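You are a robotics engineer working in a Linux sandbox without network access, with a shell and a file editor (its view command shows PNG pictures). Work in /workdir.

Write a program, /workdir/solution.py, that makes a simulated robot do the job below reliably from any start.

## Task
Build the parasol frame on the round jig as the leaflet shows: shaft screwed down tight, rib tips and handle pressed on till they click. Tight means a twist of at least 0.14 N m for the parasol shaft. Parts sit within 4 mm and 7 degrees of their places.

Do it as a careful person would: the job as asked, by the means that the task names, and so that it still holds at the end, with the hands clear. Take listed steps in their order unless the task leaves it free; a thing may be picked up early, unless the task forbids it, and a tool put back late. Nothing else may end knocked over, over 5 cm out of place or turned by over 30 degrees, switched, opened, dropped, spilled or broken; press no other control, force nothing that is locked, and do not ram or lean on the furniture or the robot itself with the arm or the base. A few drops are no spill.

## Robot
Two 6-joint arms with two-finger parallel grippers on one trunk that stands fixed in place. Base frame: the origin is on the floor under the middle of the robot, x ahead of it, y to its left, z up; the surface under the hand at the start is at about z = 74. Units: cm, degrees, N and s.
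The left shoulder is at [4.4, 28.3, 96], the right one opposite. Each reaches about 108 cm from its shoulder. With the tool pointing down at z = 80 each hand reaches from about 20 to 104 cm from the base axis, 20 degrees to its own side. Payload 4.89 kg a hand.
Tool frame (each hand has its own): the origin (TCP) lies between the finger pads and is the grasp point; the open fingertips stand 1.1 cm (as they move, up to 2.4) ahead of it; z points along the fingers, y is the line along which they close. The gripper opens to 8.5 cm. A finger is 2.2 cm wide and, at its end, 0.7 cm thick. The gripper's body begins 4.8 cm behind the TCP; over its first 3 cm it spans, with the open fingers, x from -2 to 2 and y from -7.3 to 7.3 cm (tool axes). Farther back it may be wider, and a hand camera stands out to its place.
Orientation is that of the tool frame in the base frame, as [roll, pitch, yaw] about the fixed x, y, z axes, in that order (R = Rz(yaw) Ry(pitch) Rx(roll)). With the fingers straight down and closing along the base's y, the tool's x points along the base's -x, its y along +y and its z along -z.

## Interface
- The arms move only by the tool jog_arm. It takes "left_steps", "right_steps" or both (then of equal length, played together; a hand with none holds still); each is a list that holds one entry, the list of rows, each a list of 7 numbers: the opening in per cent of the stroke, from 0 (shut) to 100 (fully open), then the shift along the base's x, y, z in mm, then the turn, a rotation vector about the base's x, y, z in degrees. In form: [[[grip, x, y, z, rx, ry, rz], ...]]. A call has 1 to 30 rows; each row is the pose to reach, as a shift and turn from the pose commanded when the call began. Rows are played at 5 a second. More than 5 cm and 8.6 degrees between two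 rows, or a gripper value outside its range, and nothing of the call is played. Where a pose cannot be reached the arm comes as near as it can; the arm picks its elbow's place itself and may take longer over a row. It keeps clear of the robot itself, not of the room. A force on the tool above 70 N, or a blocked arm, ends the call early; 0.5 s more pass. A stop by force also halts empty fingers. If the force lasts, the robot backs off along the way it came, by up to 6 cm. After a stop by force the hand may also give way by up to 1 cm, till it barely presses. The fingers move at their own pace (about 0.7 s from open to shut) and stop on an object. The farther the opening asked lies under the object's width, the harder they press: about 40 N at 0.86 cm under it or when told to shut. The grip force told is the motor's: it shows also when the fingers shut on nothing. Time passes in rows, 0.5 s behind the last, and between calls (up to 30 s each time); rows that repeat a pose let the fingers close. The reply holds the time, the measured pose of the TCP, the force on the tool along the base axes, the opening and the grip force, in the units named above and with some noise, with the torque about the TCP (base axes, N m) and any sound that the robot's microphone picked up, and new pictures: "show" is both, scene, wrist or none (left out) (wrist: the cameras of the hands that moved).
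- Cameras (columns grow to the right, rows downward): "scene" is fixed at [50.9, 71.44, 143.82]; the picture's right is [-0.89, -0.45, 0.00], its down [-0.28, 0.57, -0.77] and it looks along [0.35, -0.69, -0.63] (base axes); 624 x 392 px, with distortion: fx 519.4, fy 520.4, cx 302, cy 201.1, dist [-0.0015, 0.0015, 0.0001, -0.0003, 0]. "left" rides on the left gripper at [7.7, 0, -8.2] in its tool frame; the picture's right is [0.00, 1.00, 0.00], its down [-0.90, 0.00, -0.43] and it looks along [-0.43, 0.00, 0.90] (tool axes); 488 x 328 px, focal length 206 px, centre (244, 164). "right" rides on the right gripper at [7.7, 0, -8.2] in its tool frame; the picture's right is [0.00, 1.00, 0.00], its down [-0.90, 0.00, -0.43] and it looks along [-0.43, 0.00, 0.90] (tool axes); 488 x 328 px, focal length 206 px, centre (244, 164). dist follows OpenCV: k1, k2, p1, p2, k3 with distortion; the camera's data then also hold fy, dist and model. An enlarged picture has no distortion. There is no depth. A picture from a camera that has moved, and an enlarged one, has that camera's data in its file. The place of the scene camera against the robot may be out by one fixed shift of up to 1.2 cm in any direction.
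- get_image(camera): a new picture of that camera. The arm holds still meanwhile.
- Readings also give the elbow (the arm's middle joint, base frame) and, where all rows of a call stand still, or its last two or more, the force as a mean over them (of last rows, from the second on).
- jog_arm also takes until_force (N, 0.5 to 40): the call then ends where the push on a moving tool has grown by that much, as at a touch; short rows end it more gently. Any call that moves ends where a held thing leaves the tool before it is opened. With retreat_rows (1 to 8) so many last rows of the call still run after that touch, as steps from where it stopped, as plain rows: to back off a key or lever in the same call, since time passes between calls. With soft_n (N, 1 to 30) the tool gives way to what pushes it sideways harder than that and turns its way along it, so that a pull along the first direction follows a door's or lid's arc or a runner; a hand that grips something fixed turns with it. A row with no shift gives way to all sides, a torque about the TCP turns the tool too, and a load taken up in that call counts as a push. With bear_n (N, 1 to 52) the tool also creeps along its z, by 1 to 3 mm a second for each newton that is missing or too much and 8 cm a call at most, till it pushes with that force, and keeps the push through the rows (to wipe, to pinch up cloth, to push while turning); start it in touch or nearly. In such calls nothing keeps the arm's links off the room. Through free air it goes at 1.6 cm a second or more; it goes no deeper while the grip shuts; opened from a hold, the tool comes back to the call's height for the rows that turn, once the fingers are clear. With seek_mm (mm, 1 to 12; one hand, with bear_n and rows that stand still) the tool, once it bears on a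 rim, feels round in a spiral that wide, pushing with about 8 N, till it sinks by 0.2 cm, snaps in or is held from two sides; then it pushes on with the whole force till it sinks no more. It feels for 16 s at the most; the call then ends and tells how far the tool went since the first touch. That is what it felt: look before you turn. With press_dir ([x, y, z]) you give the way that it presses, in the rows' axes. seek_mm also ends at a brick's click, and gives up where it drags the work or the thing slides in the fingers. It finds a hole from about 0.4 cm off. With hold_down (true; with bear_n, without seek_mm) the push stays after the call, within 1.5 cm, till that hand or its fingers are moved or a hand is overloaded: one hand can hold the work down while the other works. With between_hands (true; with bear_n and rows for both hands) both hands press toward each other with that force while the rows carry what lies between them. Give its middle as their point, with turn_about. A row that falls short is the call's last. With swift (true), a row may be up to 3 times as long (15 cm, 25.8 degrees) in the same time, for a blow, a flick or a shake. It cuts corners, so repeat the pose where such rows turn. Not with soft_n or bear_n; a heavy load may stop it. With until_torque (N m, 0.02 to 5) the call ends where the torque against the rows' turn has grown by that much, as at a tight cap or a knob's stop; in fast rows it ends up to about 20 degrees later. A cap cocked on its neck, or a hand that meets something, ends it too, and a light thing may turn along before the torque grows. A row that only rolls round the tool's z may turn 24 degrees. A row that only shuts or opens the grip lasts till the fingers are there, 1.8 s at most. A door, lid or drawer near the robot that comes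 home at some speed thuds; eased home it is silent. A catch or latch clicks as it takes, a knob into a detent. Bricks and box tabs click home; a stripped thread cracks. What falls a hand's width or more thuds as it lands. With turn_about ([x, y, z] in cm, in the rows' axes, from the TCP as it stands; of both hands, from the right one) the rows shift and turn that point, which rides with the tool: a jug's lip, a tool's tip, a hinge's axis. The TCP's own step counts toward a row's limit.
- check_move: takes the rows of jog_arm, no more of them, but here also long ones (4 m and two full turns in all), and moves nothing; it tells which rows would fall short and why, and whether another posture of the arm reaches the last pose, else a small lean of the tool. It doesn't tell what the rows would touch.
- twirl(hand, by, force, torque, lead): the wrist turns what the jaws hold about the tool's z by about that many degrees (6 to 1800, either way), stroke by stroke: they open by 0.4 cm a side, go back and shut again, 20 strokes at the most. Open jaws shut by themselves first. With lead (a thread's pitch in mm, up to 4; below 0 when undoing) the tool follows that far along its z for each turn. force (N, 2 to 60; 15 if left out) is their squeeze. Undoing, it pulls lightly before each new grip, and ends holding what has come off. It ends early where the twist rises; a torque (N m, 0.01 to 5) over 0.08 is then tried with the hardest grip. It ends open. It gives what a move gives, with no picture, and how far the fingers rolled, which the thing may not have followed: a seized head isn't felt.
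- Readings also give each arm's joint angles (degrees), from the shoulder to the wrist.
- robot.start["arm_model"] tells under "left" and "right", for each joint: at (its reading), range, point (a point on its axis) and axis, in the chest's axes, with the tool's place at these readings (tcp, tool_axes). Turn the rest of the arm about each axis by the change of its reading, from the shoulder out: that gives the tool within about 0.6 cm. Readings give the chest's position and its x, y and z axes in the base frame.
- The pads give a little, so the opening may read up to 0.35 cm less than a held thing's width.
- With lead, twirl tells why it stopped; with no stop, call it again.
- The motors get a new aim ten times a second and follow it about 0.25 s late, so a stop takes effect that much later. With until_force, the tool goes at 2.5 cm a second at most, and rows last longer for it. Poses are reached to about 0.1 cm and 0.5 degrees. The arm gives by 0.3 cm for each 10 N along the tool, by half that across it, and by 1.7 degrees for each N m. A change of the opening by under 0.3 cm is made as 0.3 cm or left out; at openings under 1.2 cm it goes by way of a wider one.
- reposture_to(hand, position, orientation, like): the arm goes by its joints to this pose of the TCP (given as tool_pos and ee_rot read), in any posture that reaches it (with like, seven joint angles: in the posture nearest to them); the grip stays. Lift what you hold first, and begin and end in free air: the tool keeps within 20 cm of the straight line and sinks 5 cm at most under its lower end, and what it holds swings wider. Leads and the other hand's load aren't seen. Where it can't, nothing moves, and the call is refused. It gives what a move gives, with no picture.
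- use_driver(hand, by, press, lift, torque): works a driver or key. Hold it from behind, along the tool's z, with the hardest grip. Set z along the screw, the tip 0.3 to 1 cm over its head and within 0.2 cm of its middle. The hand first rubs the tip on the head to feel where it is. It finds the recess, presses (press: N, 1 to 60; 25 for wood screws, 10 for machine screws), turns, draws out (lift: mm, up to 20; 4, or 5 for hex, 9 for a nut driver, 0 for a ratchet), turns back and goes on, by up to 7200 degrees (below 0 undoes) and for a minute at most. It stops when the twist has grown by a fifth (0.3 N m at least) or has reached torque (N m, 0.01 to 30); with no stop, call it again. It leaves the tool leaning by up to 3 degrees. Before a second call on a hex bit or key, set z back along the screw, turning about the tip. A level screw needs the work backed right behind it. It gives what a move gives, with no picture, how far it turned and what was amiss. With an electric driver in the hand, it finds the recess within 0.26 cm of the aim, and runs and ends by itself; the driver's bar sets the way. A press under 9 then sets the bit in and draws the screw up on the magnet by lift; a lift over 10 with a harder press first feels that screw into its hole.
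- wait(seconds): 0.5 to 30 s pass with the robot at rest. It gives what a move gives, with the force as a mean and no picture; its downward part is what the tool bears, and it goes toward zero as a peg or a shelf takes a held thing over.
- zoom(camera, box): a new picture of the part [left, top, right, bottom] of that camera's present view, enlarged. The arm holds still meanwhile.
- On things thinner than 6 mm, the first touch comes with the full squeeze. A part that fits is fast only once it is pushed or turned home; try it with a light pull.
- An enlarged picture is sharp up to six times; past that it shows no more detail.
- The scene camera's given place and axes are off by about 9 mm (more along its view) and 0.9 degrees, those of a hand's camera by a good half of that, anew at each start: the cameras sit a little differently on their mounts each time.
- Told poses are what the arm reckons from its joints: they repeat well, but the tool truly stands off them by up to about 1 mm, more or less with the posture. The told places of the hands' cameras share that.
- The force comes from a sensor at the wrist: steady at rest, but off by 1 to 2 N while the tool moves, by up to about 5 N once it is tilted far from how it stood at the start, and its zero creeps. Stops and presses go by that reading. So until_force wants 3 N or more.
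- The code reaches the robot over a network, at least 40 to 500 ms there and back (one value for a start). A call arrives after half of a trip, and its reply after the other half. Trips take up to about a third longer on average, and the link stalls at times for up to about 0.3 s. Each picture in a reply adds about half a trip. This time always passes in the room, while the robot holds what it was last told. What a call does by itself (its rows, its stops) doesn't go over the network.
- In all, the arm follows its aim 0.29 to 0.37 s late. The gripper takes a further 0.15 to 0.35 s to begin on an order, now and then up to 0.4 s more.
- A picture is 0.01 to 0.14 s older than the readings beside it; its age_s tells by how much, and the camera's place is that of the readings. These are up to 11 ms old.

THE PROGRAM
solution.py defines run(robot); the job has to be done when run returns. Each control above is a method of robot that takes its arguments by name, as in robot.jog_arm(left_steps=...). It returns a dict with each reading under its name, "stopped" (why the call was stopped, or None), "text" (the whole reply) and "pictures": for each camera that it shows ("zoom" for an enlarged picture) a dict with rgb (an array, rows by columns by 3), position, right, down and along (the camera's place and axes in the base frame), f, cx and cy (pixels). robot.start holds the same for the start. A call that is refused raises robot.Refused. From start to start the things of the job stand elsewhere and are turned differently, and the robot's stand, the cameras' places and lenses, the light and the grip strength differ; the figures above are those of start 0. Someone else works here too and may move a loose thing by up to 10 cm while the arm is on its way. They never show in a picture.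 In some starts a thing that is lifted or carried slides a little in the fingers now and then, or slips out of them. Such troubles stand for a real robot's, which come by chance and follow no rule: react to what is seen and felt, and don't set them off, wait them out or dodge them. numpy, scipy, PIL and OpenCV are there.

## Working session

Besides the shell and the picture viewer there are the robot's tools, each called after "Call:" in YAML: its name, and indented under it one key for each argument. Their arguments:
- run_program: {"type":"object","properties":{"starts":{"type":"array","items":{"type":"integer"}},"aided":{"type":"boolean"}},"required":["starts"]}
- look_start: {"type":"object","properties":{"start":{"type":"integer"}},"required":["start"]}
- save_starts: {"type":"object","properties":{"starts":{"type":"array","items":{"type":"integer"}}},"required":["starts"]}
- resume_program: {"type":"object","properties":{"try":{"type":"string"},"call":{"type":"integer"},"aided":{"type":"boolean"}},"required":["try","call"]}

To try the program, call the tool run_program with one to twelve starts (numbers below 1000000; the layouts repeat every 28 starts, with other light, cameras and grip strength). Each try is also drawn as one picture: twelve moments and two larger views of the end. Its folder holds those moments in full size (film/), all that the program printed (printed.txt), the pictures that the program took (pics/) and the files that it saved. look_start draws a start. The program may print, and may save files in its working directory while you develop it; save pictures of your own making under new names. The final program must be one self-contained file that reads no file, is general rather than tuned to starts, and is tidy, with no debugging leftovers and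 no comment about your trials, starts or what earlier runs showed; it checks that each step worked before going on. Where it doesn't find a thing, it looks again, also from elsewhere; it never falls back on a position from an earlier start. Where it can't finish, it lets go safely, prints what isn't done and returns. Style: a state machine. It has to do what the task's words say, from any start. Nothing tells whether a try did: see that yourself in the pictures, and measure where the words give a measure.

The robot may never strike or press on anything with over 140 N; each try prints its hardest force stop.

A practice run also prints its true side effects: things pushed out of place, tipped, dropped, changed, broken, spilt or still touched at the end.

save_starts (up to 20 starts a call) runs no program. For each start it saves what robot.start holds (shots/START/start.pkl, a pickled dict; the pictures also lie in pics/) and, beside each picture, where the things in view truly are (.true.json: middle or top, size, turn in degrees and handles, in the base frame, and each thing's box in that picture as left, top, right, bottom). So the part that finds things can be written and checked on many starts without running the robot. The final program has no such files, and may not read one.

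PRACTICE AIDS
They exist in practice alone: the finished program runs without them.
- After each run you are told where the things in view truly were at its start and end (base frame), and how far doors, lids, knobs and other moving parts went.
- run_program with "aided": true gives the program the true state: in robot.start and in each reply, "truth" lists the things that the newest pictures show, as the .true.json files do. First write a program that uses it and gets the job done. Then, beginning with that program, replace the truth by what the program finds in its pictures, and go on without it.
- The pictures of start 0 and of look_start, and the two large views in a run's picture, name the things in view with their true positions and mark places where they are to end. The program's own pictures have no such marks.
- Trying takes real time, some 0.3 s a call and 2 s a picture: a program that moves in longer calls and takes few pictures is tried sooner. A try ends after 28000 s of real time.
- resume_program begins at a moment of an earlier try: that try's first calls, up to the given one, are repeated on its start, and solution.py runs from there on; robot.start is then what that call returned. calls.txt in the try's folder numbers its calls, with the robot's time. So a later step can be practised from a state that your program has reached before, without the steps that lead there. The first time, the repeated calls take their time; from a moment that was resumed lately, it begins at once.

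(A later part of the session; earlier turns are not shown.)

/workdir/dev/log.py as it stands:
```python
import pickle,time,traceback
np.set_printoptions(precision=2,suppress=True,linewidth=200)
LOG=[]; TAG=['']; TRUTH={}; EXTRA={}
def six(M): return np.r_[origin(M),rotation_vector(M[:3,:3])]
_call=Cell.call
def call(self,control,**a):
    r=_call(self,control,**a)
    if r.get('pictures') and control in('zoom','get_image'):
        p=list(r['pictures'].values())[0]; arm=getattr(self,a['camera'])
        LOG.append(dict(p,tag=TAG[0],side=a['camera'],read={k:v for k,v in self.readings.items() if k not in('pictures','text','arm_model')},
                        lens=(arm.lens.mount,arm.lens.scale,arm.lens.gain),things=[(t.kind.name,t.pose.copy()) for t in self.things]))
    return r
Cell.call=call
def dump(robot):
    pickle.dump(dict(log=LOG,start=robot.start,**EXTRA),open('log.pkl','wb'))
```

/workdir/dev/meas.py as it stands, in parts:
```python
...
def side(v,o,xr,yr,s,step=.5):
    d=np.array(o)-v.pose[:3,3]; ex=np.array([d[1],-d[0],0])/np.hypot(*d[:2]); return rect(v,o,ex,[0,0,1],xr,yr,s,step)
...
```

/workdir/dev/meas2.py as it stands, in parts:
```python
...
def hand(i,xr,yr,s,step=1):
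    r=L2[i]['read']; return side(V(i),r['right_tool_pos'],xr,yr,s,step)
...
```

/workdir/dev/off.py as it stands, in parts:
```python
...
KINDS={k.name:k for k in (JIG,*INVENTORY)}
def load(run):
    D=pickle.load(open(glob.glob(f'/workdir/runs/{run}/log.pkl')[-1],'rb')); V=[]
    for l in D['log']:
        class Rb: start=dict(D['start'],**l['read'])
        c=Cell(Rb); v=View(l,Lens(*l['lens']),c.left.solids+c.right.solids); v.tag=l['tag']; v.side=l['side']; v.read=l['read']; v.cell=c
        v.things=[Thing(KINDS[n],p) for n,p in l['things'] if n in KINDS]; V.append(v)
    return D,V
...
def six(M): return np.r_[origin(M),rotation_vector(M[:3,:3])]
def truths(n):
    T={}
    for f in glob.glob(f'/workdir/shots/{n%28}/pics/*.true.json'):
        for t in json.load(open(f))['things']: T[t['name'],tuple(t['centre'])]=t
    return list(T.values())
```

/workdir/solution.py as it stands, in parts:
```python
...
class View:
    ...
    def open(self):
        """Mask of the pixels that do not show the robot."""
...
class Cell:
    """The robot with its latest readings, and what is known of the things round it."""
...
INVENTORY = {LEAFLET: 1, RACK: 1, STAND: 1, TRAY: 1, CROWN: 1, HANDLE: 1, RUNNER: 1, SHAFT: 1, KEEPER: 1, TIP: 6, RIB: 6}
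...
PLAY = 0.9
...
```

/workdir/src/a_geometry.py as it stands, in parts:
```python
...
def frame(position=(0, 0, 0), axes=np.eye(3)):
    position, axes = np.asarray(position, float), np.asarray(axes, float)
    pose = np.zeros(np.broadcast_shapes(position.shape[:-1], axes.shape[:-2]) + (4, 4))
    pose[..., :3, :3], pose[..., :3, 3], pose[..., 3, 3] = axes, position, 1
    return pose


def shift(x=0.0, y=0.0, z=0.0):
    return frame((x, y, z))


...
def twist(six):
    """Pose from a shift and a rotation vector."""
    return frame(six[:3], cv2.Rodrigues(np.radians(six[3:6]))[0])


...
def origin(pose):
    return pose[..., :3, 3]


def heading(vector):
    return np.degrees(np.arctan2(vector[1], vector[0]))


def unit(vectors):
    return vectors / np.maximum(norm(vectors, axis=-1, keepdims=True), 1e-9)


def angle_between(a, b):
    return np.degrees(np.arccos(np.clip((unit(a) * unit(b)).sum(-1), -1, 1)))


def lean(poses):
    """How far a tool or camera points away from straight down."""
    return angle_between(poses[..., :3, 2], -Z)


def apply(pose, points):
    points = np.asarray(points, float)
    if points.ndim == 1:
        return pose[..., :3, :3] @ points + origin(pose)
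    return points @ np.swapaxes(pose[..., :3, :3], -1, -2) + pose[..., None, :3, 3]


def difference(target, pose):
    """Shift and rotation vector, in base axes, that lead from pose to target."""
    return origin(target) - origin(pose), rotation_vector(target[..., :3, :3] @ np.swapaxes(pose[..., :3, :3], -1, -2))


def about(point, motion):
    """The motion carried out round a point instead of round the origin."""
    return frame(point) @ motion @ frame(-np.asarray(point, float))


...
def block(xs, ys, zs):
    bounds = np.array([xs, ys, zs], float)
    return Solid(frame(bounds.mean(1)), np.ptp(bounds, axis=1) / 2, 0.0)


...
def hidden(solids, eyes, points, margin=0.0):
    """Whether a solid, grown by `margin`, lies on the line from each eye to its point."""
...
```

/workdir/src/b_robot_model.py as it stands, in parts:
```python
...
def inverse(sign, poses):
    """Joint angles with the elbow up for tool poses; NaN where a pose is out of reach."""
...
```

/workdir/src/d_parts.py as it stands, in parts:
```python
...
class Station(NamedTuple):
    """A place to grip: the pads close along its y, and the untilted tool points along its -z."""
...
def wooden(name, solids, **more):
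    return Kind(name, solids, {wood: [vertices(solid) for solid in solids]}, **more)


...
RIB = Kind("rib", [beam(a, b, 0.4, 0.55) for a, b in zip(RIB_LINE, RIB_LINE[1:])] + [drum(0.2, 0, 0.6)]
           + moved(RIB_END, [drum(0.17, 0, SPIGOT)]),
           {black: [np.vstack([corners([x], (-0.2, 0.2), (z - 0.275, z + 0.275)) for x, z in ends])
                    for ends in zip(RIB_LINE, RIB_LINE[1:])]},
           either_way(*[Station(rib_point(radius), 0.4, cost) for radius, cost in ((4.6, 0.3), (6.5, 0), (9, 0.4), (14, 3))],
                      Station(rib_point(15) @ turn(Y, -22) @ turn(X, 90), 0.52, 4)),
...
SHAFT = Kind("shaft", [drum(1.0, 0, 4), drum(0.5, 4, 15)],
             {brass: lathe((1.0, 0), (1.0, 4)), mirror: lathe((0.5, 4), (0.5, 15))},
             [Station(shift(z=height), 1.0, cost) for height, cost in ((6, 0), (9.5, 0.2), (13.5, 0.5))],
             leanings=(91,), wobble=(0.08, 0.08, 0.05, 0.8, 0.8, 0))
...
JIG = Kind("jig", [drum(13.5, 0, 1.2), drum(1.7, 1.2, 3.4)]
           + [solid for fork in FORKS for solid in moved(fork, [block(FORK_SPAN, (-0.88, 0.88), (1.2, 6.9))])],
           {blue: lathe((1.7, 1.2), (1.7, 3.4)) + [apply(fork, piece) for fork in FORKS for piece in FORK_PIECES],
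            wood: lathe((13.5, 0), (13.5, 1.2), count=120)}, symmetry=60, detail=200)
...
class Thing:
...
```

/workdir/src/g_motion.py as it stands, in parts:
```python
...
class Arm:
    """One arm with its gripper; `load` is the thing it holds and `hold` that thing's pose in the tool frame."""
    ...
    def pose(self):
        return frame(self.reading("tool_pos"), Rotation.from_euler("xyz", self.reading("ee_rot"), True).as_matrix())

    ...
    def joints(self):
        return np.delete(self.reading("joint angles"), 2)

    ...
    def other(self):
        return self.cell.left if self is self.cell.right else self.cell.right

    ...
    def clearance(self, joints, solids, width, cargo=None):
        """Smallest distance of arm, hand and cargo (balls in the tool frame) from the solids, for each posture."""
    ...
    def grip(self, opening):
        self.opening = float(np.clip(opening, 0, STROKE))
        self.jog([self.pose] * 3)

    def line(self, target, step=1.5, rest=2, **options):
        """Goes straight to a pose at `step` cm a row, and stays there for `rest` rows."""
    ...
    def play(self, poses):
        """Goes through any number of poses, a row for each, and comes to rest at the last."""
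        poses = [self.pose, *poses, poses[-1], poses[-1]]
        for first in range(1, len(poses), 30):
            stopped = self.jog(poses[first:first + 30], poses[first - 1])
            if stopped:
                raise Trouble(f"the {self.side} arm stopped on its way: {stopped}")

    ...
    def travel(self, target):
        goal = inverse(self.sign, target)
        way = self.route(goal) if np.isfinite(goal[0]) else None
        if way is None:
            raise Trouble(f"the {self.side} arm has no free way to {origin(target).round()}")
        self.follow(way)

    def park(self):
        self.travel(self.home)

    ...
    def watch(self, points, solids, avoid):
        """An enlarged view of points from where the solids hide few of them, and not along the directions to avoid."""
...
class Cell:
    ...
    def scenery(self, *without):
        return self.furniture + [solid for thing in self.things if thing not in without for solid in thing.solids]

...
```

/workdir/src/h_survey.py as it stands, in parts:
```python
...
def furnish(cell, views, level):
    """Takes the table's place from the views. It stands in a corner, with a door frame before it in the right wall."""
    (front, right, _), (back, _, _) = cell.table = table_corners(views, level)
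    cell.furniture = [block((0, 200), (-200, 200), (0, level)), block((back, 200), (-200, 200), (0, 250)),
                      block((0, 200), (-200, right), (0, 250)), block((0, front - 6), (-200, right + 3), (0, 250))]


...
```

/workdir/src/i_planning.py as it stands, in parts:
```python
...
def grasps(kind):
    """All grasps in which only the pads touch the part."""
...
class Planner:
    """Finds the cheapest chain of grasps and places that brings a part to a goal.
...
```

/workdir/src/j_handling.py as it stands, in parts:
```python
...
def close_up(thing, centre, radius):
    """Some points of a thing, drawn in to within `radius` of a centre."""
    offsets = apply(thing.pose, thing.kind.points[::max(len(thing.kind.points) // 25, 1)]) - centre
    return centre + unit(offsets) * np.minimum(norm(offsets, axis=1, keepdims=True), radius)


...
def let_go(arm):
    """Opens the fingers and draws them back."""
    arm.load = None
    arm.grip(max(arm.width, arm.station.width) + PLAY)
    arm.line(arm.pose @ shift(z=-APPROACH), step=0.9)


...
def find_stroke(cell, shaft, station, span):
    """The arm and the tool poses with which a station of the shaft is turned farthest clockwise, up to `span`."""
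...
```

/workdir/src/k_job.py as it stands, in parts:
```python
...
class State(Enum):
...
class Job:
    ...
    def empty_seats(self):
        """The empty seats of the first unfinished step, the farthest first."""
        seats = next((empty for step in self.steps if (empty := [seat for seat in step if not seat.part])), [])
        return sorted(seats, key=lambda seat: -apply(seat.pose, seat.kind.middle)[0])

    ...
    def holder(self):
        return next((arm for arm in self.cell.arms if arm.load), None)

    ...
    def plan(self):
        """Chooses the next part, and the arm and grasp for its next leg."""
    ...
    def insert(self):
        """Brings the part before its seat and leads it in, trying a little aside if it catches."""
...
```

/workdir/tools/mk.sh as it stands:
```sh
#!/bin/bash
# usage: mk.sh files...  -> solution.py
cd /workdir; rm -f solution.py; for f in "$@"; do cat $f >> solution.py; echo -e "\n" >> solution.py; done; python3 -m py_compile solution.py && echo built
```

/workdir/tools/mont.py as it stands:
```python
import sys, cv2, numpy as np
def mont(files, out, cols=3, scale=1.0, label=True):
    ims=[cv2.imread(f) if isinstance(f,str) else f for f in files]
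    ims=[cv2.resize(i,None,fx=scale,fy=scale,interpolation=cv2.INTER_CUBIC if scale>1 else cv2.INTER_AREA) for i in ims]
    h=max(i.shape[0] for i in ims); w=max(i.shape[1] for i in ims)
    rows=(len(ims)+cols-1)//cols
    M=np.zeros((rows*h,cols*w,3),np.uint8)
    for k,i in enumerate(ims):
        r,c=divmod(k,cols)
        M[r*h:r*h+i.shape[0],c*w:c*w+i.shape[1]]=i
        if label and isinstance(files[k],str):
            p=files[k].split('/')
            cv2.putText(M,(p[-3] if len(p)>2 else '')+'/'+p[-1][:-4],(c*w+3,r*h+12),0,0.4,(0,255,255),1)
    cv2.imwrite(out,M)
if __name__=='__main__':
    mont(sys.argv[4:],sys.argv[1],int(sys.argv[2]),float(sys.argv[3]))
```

```bash
cd /workdir && cat > .gitignore <<'E'
runs/
shots/
tmp/
start*/
__pycache__/
looks/
E
git add -A >/dev/null 2>&1; git -c user.name=a -c user.email=a@b commit -qm "first full draft" ; ls; tools/mk.sh src/*.py; python3 -m pyflakes solution.py 2>&1 | head; cat tools/ts.py; python3 - <<'E'
import pickle
s=pickle.load(open('/workdir/shots/0/start.pkl','rb')); print({k:(v if k not in('pictures','arm_model','text') else '...') for k,v in s.items()})
L=pickle.load(open('/workdir/tmp/lay.pkl','rb')); print({k:len(v) for k,v in L.items()})
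import json,glob
print(json.load(open(glob.glob('/workdir/shots/4/pics/*scene*.true.json')[0]))['things'][:3])
E
```

```text
__pycache__
dev
pics
runs
shots
solution.py
src
start0
tmp
tools
built
python3.13: No module named pyflakes
exec(open('/workdir/dev/off.py').read())
def check(run,verbose=True):
    n=int(run.split('start')[1]); D,V=load(run); vs=[v for v in V if v.tag=='survey'][:18]; T=truths(n)
    tb=table_corners(vs,73.96); t0=time.time()
    S=Search(vs,tb,[]); rec=[]; _t=S.test
    def test(*a): g=_t(*a); rec.append(g); return g
    S.test=test; out=[]
    for kind,cnt in {JIG:1,**INVENTORY}.items():
        o=[]
        for i in range(cnt+1):
            rec.clear(); th=S.find(kind); g=max([g for g in rec if (th and g.pose is th.pose) or S.has_room(g) or g.slack[0]==.3],key=lambda g:g.support*min(g.seen,1),default=None)
            if i==cnt or not th:
                o.append('(%.2f)'%(g.support*min(g.seen,1) if g else 0)+('FALSE%s'%th.middle if th else '' if i==cnt else 'MISS'))
                if th: S.things.pop()
                break
            c=[norm(np.array(t['centre'])[:2]-th.middle[:2]) for t in T if t['name'].endswith(kind.name)]
            if kind is CROWN: o.append('yaw%.1f'%((heading(th.pose[:3,0])-[t['yaw'] for t in T if 'crown' in t['name']][0]+30)%60-30))
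            if kind is TIP and th.pose[0,2]<0: o.append('FLIP')
            if kind in(HANDLE,RUNNER): o.append('%.0f/%.0f'%(180-lean(th.pose),heading(th.pose[:3,2])))
            o.append('%.2f'%g.support+('!%.1f'%min(c) if c and min(c)>(1.4 if kind is RIB else .3) else ''))
        out.append(kind.name[-5:]+' '+' '.join(o))
    print(n,' | '.join(out).replace('0.','.'),round(time.time()-t0)); return S,vs
if __name__=='__main__':
    LAY=pickle.load(open('/workdir/tmp/lay.pkl','rb')) if glob.glob('/workdir/tmp/lay.pkl') else {}
    for run in sys.argv[1:]:
        run=run.split('/')[-1]; S,vs=check(run); LAY[int(run.split('start')[1])]=[(t.kind.name,t.pose) for t in S.things]
    pickle.dump(LAY,open('/workdir/tmp/lay.pkl','wb'))
    mont([show(v,S.things) for v in vs[1::2]],'/workdir/tmp/m.png',3,1.3)
{'stopped': None, 'text': '...', 't': 0.0, 'left_tool_pos': [56.77, 22.71, 103.22], 'left_ee_rot': [-180.0, 0.0, 180.0], 'left_wrist_force': [0.0, 0.0, 0.0], 'left_moment': [0.0, 0.0, 0.0], 'left_gripper_width': 8.51, 'left_grip_force': 0.2, 'left_joint angles': [6.5, 6.7, 0.0, 99.3, 105.9, 90.0, 6.6], 'left_elbow': [10.8, 40.7, 138.21], 'right_tool_pos': [59.79, -36.09, 101.63], 'right_ee_rot': [-179.9, 0.1, 180.0], 'right_wrist_force': [0.0, 0.0, 0.0], 'right_moment': [0.0, 0.0, 0.0], 'right_gripper_width': 8.51, 'right_grip_force': 0.1, 'right_joint angles': [-8.0, 7.0, 0.0, 101.4, 108.5, 90.1, -8.0], 'right_elbow': [11.32, -41.99, 138.2], 'chest position': [-0.01, -0.01, 96.01], 'chest axes': [[1.0, 0.0, 0.0], [0.0, 1.0, 0.0], [0.0, 0.0, 1.0]], 'pictures': '...', 'arm_model': '...'}
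{0: 22, 11: 22, 13: 22, 5: 22, 8: 22, 9: 22}
[{'name': 'red crown', 'centre': [77.0, -16.3, 76.8], 'size': [5.2, 5.2, 5.6], 'yaw': -26.0, 'tilt': 0, 'foot_top_z': [74.0, 79.6], 'box': [341, 202, 362, 221]}, {'name': 'parasol rib', 'centre': [93.2, 30.0, 78.2], 'size': [3.1, 0.4, 17.6], 'yaw': -29.0, 'tilt': 68, 'foot_top_z': [73.5, 82.9], 'box': [166, 277, 204, 348]}, {'name': 'parasol rib', 'centre': [91.7, 27.2, 78.2], 'size': [3.1, 0.4, 17.6], 'yaw': -29.0, 'tilt': 68, 'foot_top_z': [73.5, 82.9], 'box': [179, 271, 219, 342]}]bash: git: command not found
```

```bash
cd /workdir && rm -f .gitignore && mkdir -p bak && cp -r src bak/src_01 && cat > tools/kin.py <<'E'
"""kinematic dry run of planning + routes"""
exec(open('/workdir/dev/off.py').read())
LAY=pickle.load(open('/workdir/tmp/lay.pkl','rb'))
class Fake:
    class Refused(Exception): pass
    def __init__(s,n):
        s.start=pickle.load(open(f'/workdir/shots/{n}/start.pkl','rb')); s.r=dict(s.start); s.calls=0
    def jog_arm(s,**a):
        s.calls+=1
        for side,sg in(('left',-1),('right',1)):
            if side+'_steps' in a:
                rows=np.array(a[side+'_steps'][0]); assert len(rows)<=30
                P0=frame(s.r[side+'_tool_pos'],Rotation.from_euler('xyz',s.r[side+'_ee_rot'],True).as_matrix()); prev=P0
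                for row in rows:
                    P=about(origin(P0),twist(np.r_[row[1:4]/10,row[4:]]))@P0
                    d,r=difference(P,prev); prev=P
                    if norm(d)>5 or norm(r)>8.6: raise s.Refused(f'step {norm(d)} {norm(r)}')
                    q=inverse(sg,P)
                    if not np.isfinite(q[0]): print('   UNREACH',side,six(P)); break
                else:
                    s.r[side+'_tool_pos']=origin(P); s.r[side+'_ee_rot']=Rotation.from_matrix(P[:3,:3]).as_euler('xyz',True); s.r[side+'_joint angles']=np.insert(q,2,0)
                s.r[side+'_gripper_width']=rows[-1,0]*.085; s.r['t']+=len(rows)/5+1
        return dict(s.r)
def dry(n,verbose=True,only=None):
    rb=Fake(n%28); job=Job(rb); c=job.cell
    c.things=[Thing(KINDS[k],p.copy()) for k,p in LAY[n]]; jig=job.jig.part=next(t for t in c.things if t.kind is JIG)
    x,y,z=origin(jig.pose); g=globals(); _tc=g['table_corners']
    g['table_corners']=lambda v,l:(np.array([x-21,y-60,z]),np.array([x+37.5,y+60,z])); furnish(c,None,z); g['table_corners']=_tc
    out=[]
    while job.empty_seats:
        t=time.time()
        if only and job.empty_seats[0].kind.name not in only:
            s=job.empty_seats[0]; p=next(t for t in c.things if t.kind is s.kind and t not in job.fitted); p.pose=s.pose; s.part=p; job.tight=True; continue
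        try:
            st=job.plan(); tp=time.time()-t
            if st is State.SCREW:
                for stn,span in((SHAFT.stations[-1],200),(Station(shift(z=2.8),2.0),60)):
                    arm,tools=find_stroke(c,job.shaft.part,stn,span); arm.play(tools); let_go(arm)
                    out.append(f'  screw {arm.side[0]} lean{lean(tools[0]):.0f} span{6*len(tools)-6} {time.time()-t:.1f}s')
                job.tight=True; continue
            arm,grasp,start,end=job.leg; part=start.owner
            txt=f'{part.kind.name[-5:]:6s}{arm.side[0]} st{[i for i,s in enumerate(part.kind.stations) if s is grasp.station][0]} c{grasp.cost:.1f} lean {lean(start.pose@grasp.pose):.0f}>{lean(end.pose@grasp.pose):.0f} {origin(start.pose)[:2].round()}>{"seat %.0f"%heading(apply(end.pose,part.kind.middle)-jig.middle) if end.owner else origin(end.pose)[:2].round()} plan {tp:.1f}s'
            out.append(txt)
            arm.other.park(); arm.opening=grasp.station.width+PLAY; arm.travel(start.pose@grasp.pose@shift(z=-APPROACH)); arm.line(start.pose@grasp.pose)
            arm.grip(grasp.station.width); arm.load,arm.station,arm.hold=part,grasp.station,inv(grasp.pose); arm.line(frame(start.way_out)@arm.pose)
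            arm.travel(frame(end.way_out)@end.pose@grasp.pose)
            if end.owner:
                seat=end.owner; marks=list({m.part for m in(job.jig,job.crown,seat.base) if m.part})
                pts=close_up(part,origin(part.pose),9 if part.kind is RIB else 4); pts=np.vstack([pts,pts-1.5*seat.axis,pts-3.5*seat.axis*(part.kind is not RIB)])
                own=unit(pts.mean(0)-origin(arm.pose@arm.camera)); Arm.picture=lambda s,p=None:None
                sol=c.scenery(part,*marks)+arm.solids
                arm.other.watch(pts,sol,[own,.8*seat.axis]); eye=origin(arm.other.pose@arm.other.camera)
                out[-1]+=f' watch d{norm(eye-pts.mean(0)):.0f} own{angle_between(own,pts.mean(0)-eye):.0f} ax{angle_between(seat.axis,eye-pts.mean(0)):.0f} hid{hidden(sol,eye,pts+.3*unit(eye-pts)).mean():.1f}'
            arm.line(end.pose@grasp.pose); let_go(arm); part.pose=end.pose
            if end.owner: end.owner.part=part
            out[-1]+=f' all {time.time()-t:.1f}s'
        except Trouble as e:
            out.append(f'TROUBLE {e}'); break
    print(f'== {n} t={rb.r["t"]:.0f} calls={rb.calls} legs={len(out)}'); print('\n'.join(out if verbose else out[-2:]),flush=True)
    return job
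if __name__=='__main__':
    for n in sys.argv[1:]: dry(int(n))
E
python3 tools/kin.py 0
```

```text
== 0 t=732 calls=242 legs=21
crown l st1 c0.0 lean 0>0 [ 67. -12.]>seat -110 plan 0.5s watch d29 own94 ax58 hid0.0 all 1.1s
rib   l st2 c0.0 lean 10>10 [71. 28.]>seat -30 plan 0.8s watch d29 own73 ax82 hid0.0 all 1.5s
rib   l st2 c0.0 lean 10>10 [69. 22.]>seat 30 plan 0.0s watch d29 own66 ax70 hid0.0 all 0.7s
rib   l st2 c0.0 lean 10>10 [72. 31.]>seat -90 plan 0.0s watch d29 own88 ax70 hid0.0 all 0.8s
rib   l st2 c0.0 lean 0>0 [73. 34.]>seat 90 plan 0.0s watch d29 own84 ax82 hid0.0 all 0.8s
rib   l st2 c0.0 lean 0>0 [70. 25.]>seat -150 plan 0.0s watch d29 own83 ax58 hid0.0 all 0.7s
rib   l st3 c0.0 lean 0>0 [74. 37.]>seat 150 plan 0.0s watch d29 own82 ax70 hid0.0 all 0.7s
 disc r st0 c1.5 lean 20>20 [ 98. -44.]>seat 70 plan 0.2s watch d22 own98 ax46 hid0.0 all 0.9s
shaft r st2 c0.5 lean 10>10 [ 76. -25.]>seat 70 plan 0.2s watch d22 own83 ax82 hid0.1 all 0.8s
  screw l lean10 span198 0.2s
  screw l lean40 span60 0.5s
unner r st0 c0.3 lean 30>30 [94. -8.]>seat 70 plan 0.4s watch d22 own105 ax46 hid0.0 all 1.1s
andle r st0 c0.3 lean 17>70 [ 88. -23.]>seat 70 plan 0.3s watch d29 own91 ax82 hid0.1 all 0.9s
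b tip r st0 c2.0 lean 1>26 [ 69. -34.]>seat -30 plan 0.8s watch d38 own74 ax124 hid0.0 all 1.3s
b tip l st0 c2.0 lean 1>26 [ 67. -24.]>seat 30 plan 1.2s watch d38 own14 ax136 hid0.1 all 1.9s
b tip r st0 c2.0 lean 1>22 [ 69. -31.]>seat -90 plan 0.7s watch d29 own79 ax124 hid0.1 all 1.3s
b tip r st0 c2.0 lean 1>26 [ 67. -27.]>seat 90 plan 0.8s watch d22 own86 ax37 hid0.0 all 1.7s
b tip r st1 c2.0 lean 15>1 [ 70. -40.]>[ 90. -22.] plan 12.8s all 13.0s
b tip r st0 c0.8 lean 1>22 [ 90. -22.]>seat -150 plan 0.1s watch d29 own78 ax124 hid0.2 all 0.8s
b tip r st1 c2.0 lean 15>1 [ 67. -37.]>[ 90. -21.] plan 8.2s all 8.3s
b tip r st0 c0.8 lean 1>22 [ 90. -21.]>seat 150 plan 0.1s watch d29 own73 ax48 hid0.0 all 1.0s
```

```bash
cd /workdir && cat dev/e5.py dev/e6.py | head -70; head -5 runs/016_start0/calls.txt; ls runs/016_start0
```

```text
def main(robot):
    c,J=scene0(robot); R,L=c.right,c.left; shaft_done(c,J); c.things.remove(c.tips[0])
    p=plan(R,c.handle,J@shift(z=18.77),3.7); Q=p.goal@inv(p.hold)
    c.handle.pose=J@shift(z=18.77); c.runner.pose=J@shift(z=9.9)
    park(L); R.grip(4.5); R.travel(Q@shift(z=-5)); R.line(Q); R.line(Q); R.grip(0)
    for i in range(9):
        R.line(up(R.pose,-.2)); tell(R,'h')
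        if R.force[2]>45: break
    print([k for k in c.readings if not k.startswith(('left','right'))])
    R.grip(4.5); R.line(R.pose@shift(z=-5))
    R.grip(1.3); P=shift(72,-36,76.4)@turn(Z,3)@DOWN
    P=shift(66,-15,76.4)@turn(Z,3)@DOWN
    R.travel(up(P,3)); R.line(up(P,.5)); R.line(up(P,-.6),.06,until_force=3); tell(R,'table'); R.line(up(P,4))
    for k,rb in((1,3),(2,4)):
        goal=c.ribs[rb].pose@RIB_END; ax=goal[:3,2]; t=c.tips[k]
        p=plan(R,t,goal,2); Q=p.goal@inv(p.hold)
        R.grip(1.5); R.travel(up(p.pick,3)); R.line(up(p.pick,.4)); R.line(up(p.pick,-.6),.06,until_force=3); tell(R,'rails')
        if k==1: observe(L,origin(t.pose),-15,85,22,6,'rails')
        R.grip(.7); tell(R,'grip')
        if k==1: zoom(L,origin(t.pose),6,'grip')
        R.grip(0); tell(R,'grip')
        if k==1: zoom(L,origin(t.pose),6,'grip')
        R.load=t; R.hold=inv(R.pose)@t.pose; R.hold[1,3]=0; Q=p.goal@inv(frame(origin(R.hold),p.hold[:3,:3])); R.line(up(R.pose,3),.5); tell(R,'lift')
        if k==1: zoom(L,origin(t.pose),6,'lift'); park(L)
        R.travel(frame(2*ax)@Q); R.line(frame(2*ax)@Q)
        observe(L,origin(goal)+ax,-60 if k==1 else -10,65,22,5,'pre')
        R.line(frame(-.5*ax)@Q,.12,until_force=6); tell(R,'in'); zoom(L,origin(goal)+ax,5,'in')
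        for i in range(7):
            R.line(frame(-.2*ax)@R.pose); tell(R,'%.2f %.1f'%((origin(R.pose)-origin(Q))@ax,R.force@ax))
            if R.force@ax>30: break
        R.line(frame(.02*(R.force@ax)*ax)@R.pose)
        R.grip(p.width+1); R.load=None; R.line(R.pose@shift(z=-5)); zoom(L,origin(goal)+ax,5,'rel'); print(truth(c,'tip',origin(goal)),apply(goal,[0,0,1.3]))
        park(L)
def main(robot):
    c,J=scene0(robot); R,L=c.right,c.left
    def s(tag):
        r=c.readings; print(tag,r['t'],'z',r['right_tool_pos'][2],'Fz',r['right_wrist_force'][2],'w',r['right_gripper_width'],r['right_grip_force'],'LEFT' if 'left the' in (r['stopped'] or '') else '',end=' | ')
    for w in (1.5,1.3,1.5,.7,0,1.6,.8,0,.9,1.9): R.grip(w); s('free%.1f'%w)
    print()
    def cycle(t,g,w,sq,tag,look=None,drop=None):
        P=t.pose@g; R.opening=w+.9; R.travel(up(P,3)); R.line(up(P,.4)); R.line(up(P,.35)); R.line(up(P,-.6),.06,until_force=3); s(tag+' touch')
        for x in sq: R.grip(x); s('grip%.1f'%x)
        P=R.pose; R.line(up(P,.8),.3); s('lift')
        if look is not None: observe(L,origin(t.pose)+.8*Z,look,88,22,6,tag)
        c.call('wait',seconds=15); s('wait')
        if look is not None: zoom(L,origin(t.pose)+.8*Z,6,tag)
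        if drop is not None:
            R.line(up(P,3)); P=frame(drop)@P; t.pose=frame(drop)@t.pose; R.line(up(P,3.8)); R.line(up(P,.5))
        if R.width>.3: R.line(up(P,-.3),.08,until_force=3); s('down')
        R.grip(w+.9); R.line(up(P,3)); zoom(R,origin(t.pose),3,'after'); print(truth(c,'tip',origin(t.pose)))
    side=lambda tilt,d=.25,px=0:G(Station(shift(z=1.3),1.),-90+tilt,d,px)
    cycle(c.tips[0],side(0),1,[.8],'A20',0)
    cycle(c.tips[1],side(0),1,[.5],'A28')
    cycle(c.tips[2],side(8,.1),1,[.8],'Atilt')
    end=G(Station(shift(z=1.3)@turn(Y,-90)@turn(Z,-90),2.6),0,.45)
    cycle(c.tips[0],end,2.6,[2.3],"END",None,(-1,5.5,-.8))
    t=c.tips[0]
    cycle(t,side(0,.5),1,[.8,0],'T40',0)
    cycle(t,side(15,.25),1,[.8],'T15')
    cycle(t,side(-30,.3,.6),1,[.8],'T-30')
    cycle(t,side(-45,.3,.8),1,[.8,.4],'T-45')
1 2.5 s jog_arm
2 2.6 s get_image
3 5.5 s jog_arm
4 5.6 s get_image
5 9.1 s jog_arm
calls.txt
film
film.png
log.pkl
pics
printed.txt
solution.py
```

```bash
cd /workdir && python3 - <<'E'
exec(open('/workdir/dev/off.py').read())
LAY=pickle.load(open('/workdir/tmp/lay.pkl','rb'))
for n,L in LAY.items():
    tr=[p for k,p in L if k=='tray'][0]; j=[p for k,p in L if k=='jig'][0]
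    print(n,j[2,3].round(2),six(tr), [apply(inv(tr)@p,[0,0,1.275]).round(2).tolist() for k,p in L if k=='rib tip'])
print([(t['name'],t['centre'],t['size'],t['foot_top_z']) for t in truths(0) if 'tip' in t['name'] or 'tray' in t['name']])
E
```

```text
0 73.96 [ 68.08 -32.05  73.98  -0.01   0.03   3.21] [[0.0, -7.87, 1.3], [0.0, 1.48, 1.31], [0.12, 7.69, 1.29], [0.06, -4.71, 1.29], [0.0, -1.64, 1.31], [0.11, 4.61, 1.28]]
11 73.96 [ 75.78 -43.43  74.03  -0.11  -0.13 150.75] [[-0.02, -1.55, 1.32], [-0.08, 4.67, 1.29], [-0.1, 1.56, 1.3], [-0.04, 7.84, 1.31], [-0.15, -4.66, 1.27], [-0.15, -7.72, 1.26]]
13 73.99 [  71.69  -34.72   74.      0.03    0.27 -179.54] [[-0.04, 4.64, 1.3], [-0.05, 1.53, 1.29], [-0.03, 7.73, 1.34], [-0.06, -1.58, 1.29], [-0.09, -4.67, 1.28], [-0.1, -7.81, 1.27]]
5 73.97 [  70.66  -38.84   73.98    0.02   -0.15 -177.05] [[-0.07, 4.75, 1.29], [0.01, -1.46, 1.28], [0.0, 7.78, 1.3], [-0.06, 1.65, 1.29], [-0.06, -4.59, 1.3], [-0.07, -7.7, 1.29]]
8 73.98 [ 72.51 -36.24  73.96  -0.05  -0.08 177.06] [[-0.01, 4.72, 1.29], [-0.09, 7.86, 1.3], [-0.01, -1.49, 1.3], [-0.09, 1.64, 1.3], [-0.02, -7.74, 1.29], [-0.02, -4.61, 1.29]]
9 73.96 [ 74.89 -33.87  74.04  -0.1   -0.28 172.15] [[-0.04, 7.71, 1.3], [-0.07, 4.63, 1.28], [-0.11, -1.54, 1.27], [-0.08, 1.55, 1.29], [-0.12, -4.65, 1.24], [-0.12, -7.78, 1.24]]
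[('red rib tip', [67.8, -24.3, 75.2], [1.0, 0.9, 2.6], [74.8, 75.7]), ('red rib tip', [67.9, -27.4, 75.2], [1.0, 0.9, 2.6], [74.8, 75.7]), ('red rib tip', [68.1, -30.5, 75.2], [1.0, 0.9, 2.6], [74.8, 75.7]), ('red rib tip', [68.3, -33.6, 75.2], [1.0, 0.9, 2.6], [74.8, 75.7]), ('red rib tip', [68.4, -36.7, 75.2], [1.0, 0.9, 2.6], [74.8, 75.7]), ('red rib tip', [68.6, -39.8, 75.2], [1.0, 0.9, 2.6], [74.8, 75.7])]
```

```bash
cd /workdir && tools/e <<'E'
sub('d_','''TRAY = wooden("tray", [block((-2.15, 2.15), (-9.96, 9.96), (0, 0.8)), block((-0.83, 0.83), (-9.5, 9.5), (0.8, 1.1))],''','''TRAY = wooden("tray", [block((-2.15, 2.15), (-9.96, 9.96), (0, 0.8)), block((-0.83, 0.83), (-9.5, 9.5), (0.8, 1.2))],''')
E
cat > tmp/t1.py <<'E'
exec(open('/workdir/tools/kin.py').read().split("if __name__")[0])
_fl=Planner.first_leg
def fl(s):
    c0=s.costs.copy(); t=time.time(); leg=_fl(s); print(len(c0),len(s.places),len(s.grasps),(c0!=s.costs).sum(),time.time()-t,s.total)
    for l in np.flatnonzero((s.place==0)&(c0<5)):
        g=s.grasps[s.hand[l]//2]
        if g.station.width>2 and s.hand[l]%2: print(g.cost,lean(s.tools[l]).round(),c0[l].round(2),s.costs[l].round(2),six(s.tools[l]))
    raise SystemExit
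Planner.first_leg=fl
dry(0,only=['rib tip'])
E
python3 tmp/t1.py | head -40
```

```text
43644 247 418 19223 14.835198879241943 16.113558896200438
0.5 15.0 2.86 inf [  68.55  -40.23   76.5  -120.31  118.85   16.48]
0.5 1.0 2.77 inf [  68.54  -39.91   76.54  127.83 -126.1    -0.67]
0.5 15.0 2.86 inf [  68.54  -39.58   76.5   119.94 -118.15   15.15]
0.8 60.0 4.49 inf [ 68.56 -41.34  76.12 -91.32  90.64  53.37]
0.8 45.0 3.73 inf [  68.56  -41.07   76.46 -101.58  100.65   42.7 ]
0.8 30.0 3.28 inf [  68.56  -40.73   76.72 -111.29  110.1    30.45]
0.8 15.0 3.01 inf [  68.55  -40.33   76.89 -120.31  118.85   16.48]
0.8 1.0 2.92 inf [  68.55  -39.91   76.94  127.83 -126.1    -0.67]
0.8 15.0 3.01 inf [  68.54  -39.48   76.89  119.94 -118.15   15.15]
0.8 30.0 3.28 inf [  68.53  -39.08   76.72  111.16 -109.34   29.16]
0.8 45.0 3.76 inf [ 68.53 -38.74  76.46 101.66 -99.84  41.48]
1.3 60.0 4.73 inf [ 68.56 -41.66  76.3  -91.32  90.64  53.37]
1.3 45.0 3.98 inf [  68.56  -41.34   76.72 -101.58  100.65   42.7 ]
1.3 30.0 3.53 inf [  68.56  -40.92   77.04 -111.29  110.1    30.45]
1.3 15.0 3.26 inf [  68.56  -40.43   77.25 -120.31  118.85   16.48]
1.3 1.0 3.17 inf [  68.55  -39.91   77.31  127.83 -126.1    -0.67]
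1.3 15.0 3.26 inf [  68.54  -39.38   77.24  119.94 -118.15   15.15]
1.3 30.0 3.53 inf [  68.53  -38.89   77.04  111.16 -109.34   29.16]
1.3 45.0 4.01 inf [ 68.53 -38.47  76.72 101.66 -99.84  41.48]
1.7 60.0 4.94 inf [ 68.56 -41.24  76.69 -91.32  90.64  53.37]
1.7 45.0 4.18 inf [  68.56  -40.83   76.99 -101.58  100.65   42.7 ]
1.7 30.0 3.73 inf [  68.56  -40.36   77.17 -111.29  110.1    30.45]
1.7 15.0 3.46 inf [  68.55  -39.85   77.22 -120.31  118.85   16.48]
1.7 1.0 3.37 inf [  68.54  -39.36   77.14  127.83 -126.1    -0.67]
1.7 15.0 3.46 inf [  68.53  -38.89   76.94  119.94 -118.15   15.15]
1.7 30.0 3.73 inf [  68.52  -38.5    76.62  111.16 -109.34   29.16]
1.7 30.0 3.73 inf [  68.56  -41.31   76.62 -111.29  110.1    30.45]
1.7 15.0 3.46 inf [  68.56  -40.92   76.94 -120.31  118.85   16.48]
1.7 1.0 3.37 inf [  68.56  -40.46   77.14  127.83 -126.1    -0.67]
1.7 15.0 3.46 inf [  68.55  -39.96   77.22  119.94 -118.15   15.15]
1.7 30.0 3.73 inf [  68.54  -39.45   77.17  111.16 -109.34   29.16]
1.7 45.0 4.22 inf [ 68.54 -38.98  76.99 101.66 -99.84  41.48]
2.0 45.0 4.33 inf [  68.57  -41.15   77.03 -101.58  100.65   42.7 ]
2.0 30.0 3.88 inf [  68.56  -40.66   77.3  -111.29  110.1    30.45]
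2.0 15.0 3.61 inf [  68.56  -40.11   77.42 -120.31  118.85   16.48]
2.0 1.0 3.52 inf [  68.55  -39.56   77.4   127.83 -126.1    -0.67]
2.0 15.0 3.61 inf [  68.54  -39.02   77.24  119.94 -118.15   15.15]
2.0 30.0 3.88 inf [  68.53  -38.55   76.95  111.16 -109.34   29.16]
2.0 45.0 4.36 inf [ 68.52 -38.16  76.54 101.66 -99.84  41.48]Exception ignored on flushing sys.stdout:
BrokenPipeError: [Errno 32] Broken pipe
```

```bash
cd /workdir && tools/e <<'E'
sub('i_','''            smooth = np.ptp(joints, axis=0).max(1) < 50
            room = np.full(len(group), -1.0)
            if smooth.any():
                solids = self.cell.scenery(part, self.holder and self.holder.load)
                room[smooth] = arm.clearance(joints[:, smooth], solids, width + PLAY).min(0)
''','''            room = np.where(np.ptp(joints, axis=0).max(1) < 50, 1.0, 0.0)
            solids = self.cell.scenery(part, self.holder and self.holder.load)
            for postures in joints:
                if (free := room > 0).any():
                    room[free] = np.minimum(room[free], arm.clearance(postures[free], solids, width + PLAY))
''')
E
(python3 tools/kin.py 5 8 9 > tmp/k1.txt 2>&1 &  python3 tools/kin.py 11 13 > tmp/k2.txt 2>&1; wait); cat tmp/k1.txt tmp/k2.txt | sed 's/ plan / p/; s/ watch / /; s/ all / /' | cut -c1-110
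```

```text
== 5 t=43 calls=15 legs=3
crown r st0 c0.0 lean 20>20 [ 72. -56.]>seat -9 p0.7s d29 own36 ax82 hid0.1 1.4s
rib   r st2 c0.0 lean 10>10 [64. 22.]>seat 30 p0.7s
TROUBLE the right arm has no free way to [68. 23. 82.]
== 8 t=860 calls=286 legs=25
crown r st2 c0.0 lean 10>10 [ 82. -21.]>seat 83 p0.2s d29 own77 ax82 hid0.2 0.9s
rib   l st2 c0.0 lean 20>20 [78. 35.]>seat -30 p0.1s d29 own80 ax70 hid0.0 0.8s
rib   l st2 c0.3 lean 30>30 [80. 44.]>seat 30 p0.1s d38 own53 ax58 hid0.0 0.8s
rib   l st2 c0.3 lean 30>30 [79. 41.]>seat -90 p0.1s d22 own95 ax70 hid0.0 0.9s
rib   l st2 c0.0 lean 10>10 [77. 32.]>seat 90 p0.0s d29 own83 ax82 hid0.0 0.8s
rib   l st2 c0.0 lean 0>0 [78. 38.]>seat -150 p0.0s d29 own98 ax58 hid0.0 0.9s
rib   l st3 c0.0 lean 0>0 [76. 29.]>seat 150 p0.0s d29 own74 ax70 hid0.0 0.8s
 disc r st0 c0.8 lean 10>10 [ 77. -12.]>seat -97 p0.3s d29 own85 ax82 hid0.1 1.1s
shaft r st1 c0.5 lean 20>20 [ 93. -27.]>seat -97 p0.2s d22 own84 ax82 hid0.1 0.9s
  screw l lean30 span150 0.2s
  screw l lean40 span60 0.6s
unner r st0 c0.0 lean 30>30 [ 91. -36.]>seat -97 p0.4s d22 own106 ax46 hid0.0 0.9s
andle l st0 c0.0 lean 37>50 [ 71. -17.]>seat -97 p0.5s d22 own78 ax70 hid0.0 1.3s
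b tip r st1 c1.3 lean 1>1 [ 74. -35.]>[ 77. -18.] p12.4s 12.5s
b tip r st0 c1.5 lean 11>43 [ 77. -18.]>seat -30 p0.8s d29 own78 ax108 hid0.2 1.4s
b tip r st1 c1.3 lean 1>1 [ 74. -32.]>[ 77. -18.] p3.5s 3.6s
b tip l st0 c2.0 lean 11>43 [ 77. -18.]>seat 30 p0.2s d38 own13 ax147 hid0.0 1.1s
b tip r st1 c1.3 lean 1>1 [ 74. -29.]>[ 77. -18.] p5.7s 5.8s
b tip r st0 c0.8 lean 9>12 [ 77. -18.]>seat -90 p0.2s d38 own76 ax114 hid0.0 0.8s
b tip r st1 c2.5 lean 15>15 [ 71. -38.]>[75. 18.] p4.3s 4.5s
b tip l st0 c0.8 lean 9>12 [75. 18.]>seat 90 p0.2s d29 own74 ax101 hid0.4 0.7s
b tip r st1 c2.0 lean 15>1 [ 74. -41.]>[ 77. -18.] p5.2s 5.3s
b tip r st0 c0.8 lean 1>22 [ 77. -18.]>seat -150 p0.2s d29 own78 ax124 hid0.2 0.7s
b tip r st1 c2.5 lean 30>1 [ 71. -44.]>[ 77. -18.] p3.4s 3.5s
b tip r st0 c0.8 lean 9>12 [ 77. -18.]>seat 150 p0.1s d29 own75 ax35 hid0.0 0.7s
== 9 t=852 calls=288 legs=25
crown r st1 c0.0 lean 20>20 [ 84. -46.]>seat -178 p0.2s d29 own50 ax82 hid0.2 0.8s
rib   l st2 c0.0 lean 20>20 [86. 37.]>seat -30 p0.1s d29 own80 ax70 hid0.0 0.7s
rib   l st2 c0.3 lean 30>30 [88. 39.]>seat 30 p0.1s d29 own55 ax70 hid0.0 0.7s
rib   l st2 c0.3 lean 30>30 [84. 31.]>seat -90 p0.0s d22 own95 ax70 hid0.0 0.8s
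rib   l st2 c0.0 lean 0>0 [85. 34.]>seat 90 p0.0s d29 own84 ax82 hid0.0 0.8s
rib   l st2 c0.0 lean 0>0 [89. 42.]>seat -150 p0.0s d29 own98 ax58 hid0.0 0.7s
rib   l st3 c0.0 lean 0>0 [90. 45.]>seat 150 p0.0s d29 own74 ax70 hid0.0 0.7s
 disc r st0 c0.8 lean 10>10 [ 95. -17.]>seat 2 p0.1s d29 own84 ax82 hid0.1 0.8s
shaft r st1 c0.5 lean 20>20 [ 86. -32.]>seat 2 p0.0s d22 own75 ax82 hid0.1 0.7s
  screw l lean30 span150 0.3s
  screw l lean40 span60 0.6s
unner r st0 c0.0 lean 30>30 [ 74. -12.]>seat 2 p0.4s d29 own60 ax82 hid0.2 0.9s
andle r st0 c0.3 lean 27>60 [105. -14.]>seat 2 p0.3s d29 own60 ax82 hid0.1 0.9s
b tip r st1 c1.3 lean 1>1 [ 73. -35.]>[ 71. -14.] p4.3s 4.4s
b tip r st0 c0.8 lean 1>49 [ 71. -14.]>seat -30 p0.4s d29 own79 ax119 hid0.3 0.9s
b tip r st1 c1.3 lean 1>1 [ 74. -32.]>[ 71. -14.] p2.0s 2.1s
b tip l st0 c0.8 lean 1>36 [ 71. -14.]>seat 30 p0.2s d29 own73 ax127 hid0.3 1.2s
b tip r st1 c1.3 lean 1>1 [ 74. -29.]>[ 71. -14.] p4.6s 4.7s
b tip r st0 c0.8 lean 9>12 [ 71. -14.]>seat -90 p0.2s d29 own84 ax87 hid0.4 0.7s
b tip r st1 c1.3 lean 1>1 [ 75. -26.]>[ 72. -16.] p4.0s 4.2s
b tip l st0 c0.8 lean 9>12 [ 72. -16.]>seat 90 p0.2s d38 own75 ax114 hid0.0 1.1s
b tip r st1 c2.0 lean 15>1 [ 73. -41.]>[ 71. -14.] p2.6s 2.6s
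b tip r st0 c0.8 lean 1>22 [ 71. -14.]>seat -150 p0.2s d29 own78 ax124 hid0.2 0.8s
b tip r st1 c2.0 lean 15>1 [ 73. -38.]>[ 71. -16.] p1.7s 1.8s
b tip l st0 c0.8 lean 1>22 [ 71. -16.]>seat 150 p0.2s d29 own77 ax124 hid0.2 1.3s
== 11 t=221 calls=73 legs=7
crown r st2 c0.0 lean 0>0 [ 91. -31.]>seat -154 p0.4s d29 own78 ax82 hid0.2 1.1s
rib   r st2 c0.0 lean 20>20 [74. 16.]>seat 30 p0.7s d29 own86 ax82 hid0.0 1.6s
rib   r st2 c0.0 lean 20>20 [74. 19.]>seat -30 p0.0s d29 own68 ax70 hid0.0 0.8s
rib   r st2 c0.3 lean 30>30 [74. 22.]>seat 90 p0.1s d22 own96 ax70 hid0.0 0.8s
rib   r st2 c0.3 lean 30>30 [74. 26.]>seat -90 p0.1s d29 own73 ax82 hid0.0 1.0s
rib   l st2 c0.3 lean 30>30 [75. 32.]>seat -150 p0.2s d29 own80 ax70 hid0.0 1.3s
TROUBLE no grasp brings the rib to its place
== 13 t=495 calls=171 legs=17
crown r st2 c0.0 lean 10>10 [ 92. -30.]>seat -152 p0.3s d29 own77 ax82 hid0.2 1.0s
rib   r st2 c0.0 lean 30>30 [74. 18.]>seat 30 p0.1s d29 own83 ax70 hid0.0 0.9s
rib   l st2 c0.0 lean 20>20 [75. 25.]>seat -30 p0.1s d29 own80 ax70 hid0.0 0.8s
rib   l st2 c0.0 lean 10>10 [75. 31.]>seat 90 p0.1s d29 own83 ax82 hid0.0 0.8s
rib   l st2 c0.3 lean 30>30 [75. 34.]>seat -90 p0.0s d22 own96 ax70 hid0.0 1.1s
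rib   l st2 c0.0 lean 10>10 [74. 22.]>seat 150 p0.0s d29 own87 ax70 hid0.0 0.8s
rib   l st2 c0.0 lean 0>0 [75. 28.]>seat -150 p0.0s d29 own98 ax58 hid0.0 0.7s
 disc r st0 c0.8 lean 10>10 [ 80. -25.]>seat 28 p0.3s d29 own84 ax82 hid0.1 1.0s
shaft r st2 c0.5 lean 30>30 [103. -26.]>seat 28 p0.2s d22 own75 ax82 hid0.1 1.1s
  screw l lean30 span150 0.4s
  screw l lean40 span60 1.0s
unner r st0 c0.0 lean 30>30 [ 88. -23.]>seat 28 p0.6s d29 own73 ax82 hid0.3 1.5s
andle r st0 c0.8 lean 33>33 [ 67. -11.]>[ 83. -23.] p8.4s 8.7s
andle r st0 c0.3 lean 37>50 [ 83. -23.]>seat 28 p0.4s d29 own74 ax82 hid0.1 1.3s
b tip r st1 c1.3 lean 1>1 [ 70. -33.]>[ 71. -15.] p2.4s 2.5s
b tip l st0 c2.0 lean 11>43 [ 71. -15.]>seat 30 p0.6s
TROUBLE the left arm has no free way to [103.  11.  85.]
```

```bash
cd /workdir && cat > dev/j1.py <<'E'
import base64,zlib
NCALL=[0]; SNAPS={}; TRACE=[]
def note(*a):
    TRACE.append(' '.join(str(x) for x in a))
_call2=Cell.call
def call2(self,control,**a):
    NCALL[0]+=1
    r=_call2(self,control,**a)
    if control=='jog_arm':
        s='left' if 'left_steps' in a else 'right'
        note('    ',NCALL[0],s[0],len(a[s+'_steps'][0]),'uf' if 'until_force' in a else '',r[s+'_tool_pos'],'F',r[s+'_wrist_force'],'M',r[s+'_moment'],'w',r[s+'_gripper_width'],r[s+'_grip_force'],r.get('heard') or '',(r['stopped'] or '')[:70])
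    elif LOG:
        LOG[-1]['truth']=r.get('truth'); note('    ',NCALL[0],control,a.get('camera'),'pic',len(LOG)-1)
    return r
Cell.call=call2
_refine=refine
def refine(guesses,views,*a,**k):
    before=[g.pose for g in guesses]; _refine(guesses,views,*a,**k)
    if TAG[0] not in('orient','survey'):
        for g,b in zip(guesses,before): note('  fit',g.kind.name,'sup %.2f seen %.2f'%(g.support,g.seen),'d',six(inv(b)@g.pose))
        if LOG: LOG[-1].setdefault('fits',[]).append([(g.kind.name,g.pose) for g in guesses])
def snap(job):
    c=job.cell; seats=[job.jig]+[s for st in job.steps for s in st]
    return dict(things=[(t.kind.name,t.pose.tolist()) for t in c.things],seats=[c.things.index(s.part) if s.part in c.things else None for s in seats],tight=job.tight,
        table=np.array(c.table).tolist(),lens=[(a.lens.mount.tolist(),float(a.lens.scale),a.lens.gain.tolist(),a.opening,a.camera.tolist(),float(a.first_view.told_focal)) for a in c.arms])
def restore(robot,S):
    global table_corners
    robot.start['pictures']={s:robot.get_image(camera=s)['pictures'][s] for s in('left','right')}; NCALL[0]+=2
    job=Job(robot); c=job.cell; K={k.name:k for k in(JIG,*INVENTORY)}
    c.things=[Thing(K[n],np.array(p)) for n,p in S['things']]; job.tight=S['tight']
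    for s,i in zip([job.jig]+[s for st in job.steps for s in st],S['seats']): s.part=None if i is None else c.things[i]
    for a,l in zip(c.arms,S['lens']): a.lens.mount,a.lens.scale,a.lens.gain,a.opening=np.array(l[0]),l[1],np.array(l[2]),l[3]
    tc=table_corners; table_corners=lambda v,l:tuple(np.array(S['table'])); furnish(c,None,S['table'][0][2]); table_corners=tc
    job.orient=lambda:State.PLAN
    return job
def wrap(name):
    f=getattr(Job,name)
    def g(self):
        TAG[0]=name
        if name=='plan' and not self.holder: SNAPS[NCALL[0]]=snap(self)
        note(name.upper(),'call',NCALL[0],'t',self.cell.readings['t'])
        try: r=f(self)
        except Exception as e: note('  !!',e); raise
        if name=='plan' and r in(State.PICK,State.INSERT,State.SET_DOWN):
            arm,gr,st,en=self.leg; note('  leg',arm.side,(st.owner if st else self.part).kind.name,'w',gr.station.width,'c',gr.cost,'lean',st and lean(st.pose@gr.pose).round(),lean(en.pose@gr.pose).round(),st and origin(st.pose),origin(en.pose))
        return r
    setattr(Job,name,g)
for s in State: wrap(s.name.lower())
RESUME=None
def run(robot):
    try:
        if RESUME: NCALL[0]=RESUME[0]
        job=restore(robot,RESUME[1]) if RESUME else Job(robot)
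        job.run(); print('t',job.cell.readings['t'],'calls',NCALL[0],'cpu',round(time.process_time()))
    except Exception: print(traceback.format_exc()[-900:])
    finally:
        EXTRA['snaps']=SNAPS; dump(robot); open('trace.txt','w').write('\n'.join(TRACE))
E
cat > tools/res.py <<'E'
# usage: res.py RUN [call]  -> builds solution.py that resumes there
import sys,pickle,glob,subprocess
S=pickle.load(open(glob.glob(f'/workdir/runs/{sys.argv[1]}/log.pkl')[0],'rb'))['snaps']
if len(sys.argv)<3: print({k:sum(i is not None for i in v['seats'])-1 for k,v in S.items()}); sys.exit()
k=int(sys.argv[2]); open('/workdir/tmp/resume.py','w').write(f'RESUME=({k},{S[k]!r})\n')
subprocess.run('tools/mk.sh src/*.py dev/log.py dev/j1.py tmp/resume.py '+' '.join(sys.argv[3:]),shell=True,cwd='/workdir')
E
tools/e <<'E'
sub('g_','shift(48, -27 * self.sign, 106)','shift(42, -30 * self.sign, 106)')
E
tools/mk.sh src/*.py dev/log.py dev/j1.py
```

```text
built
```

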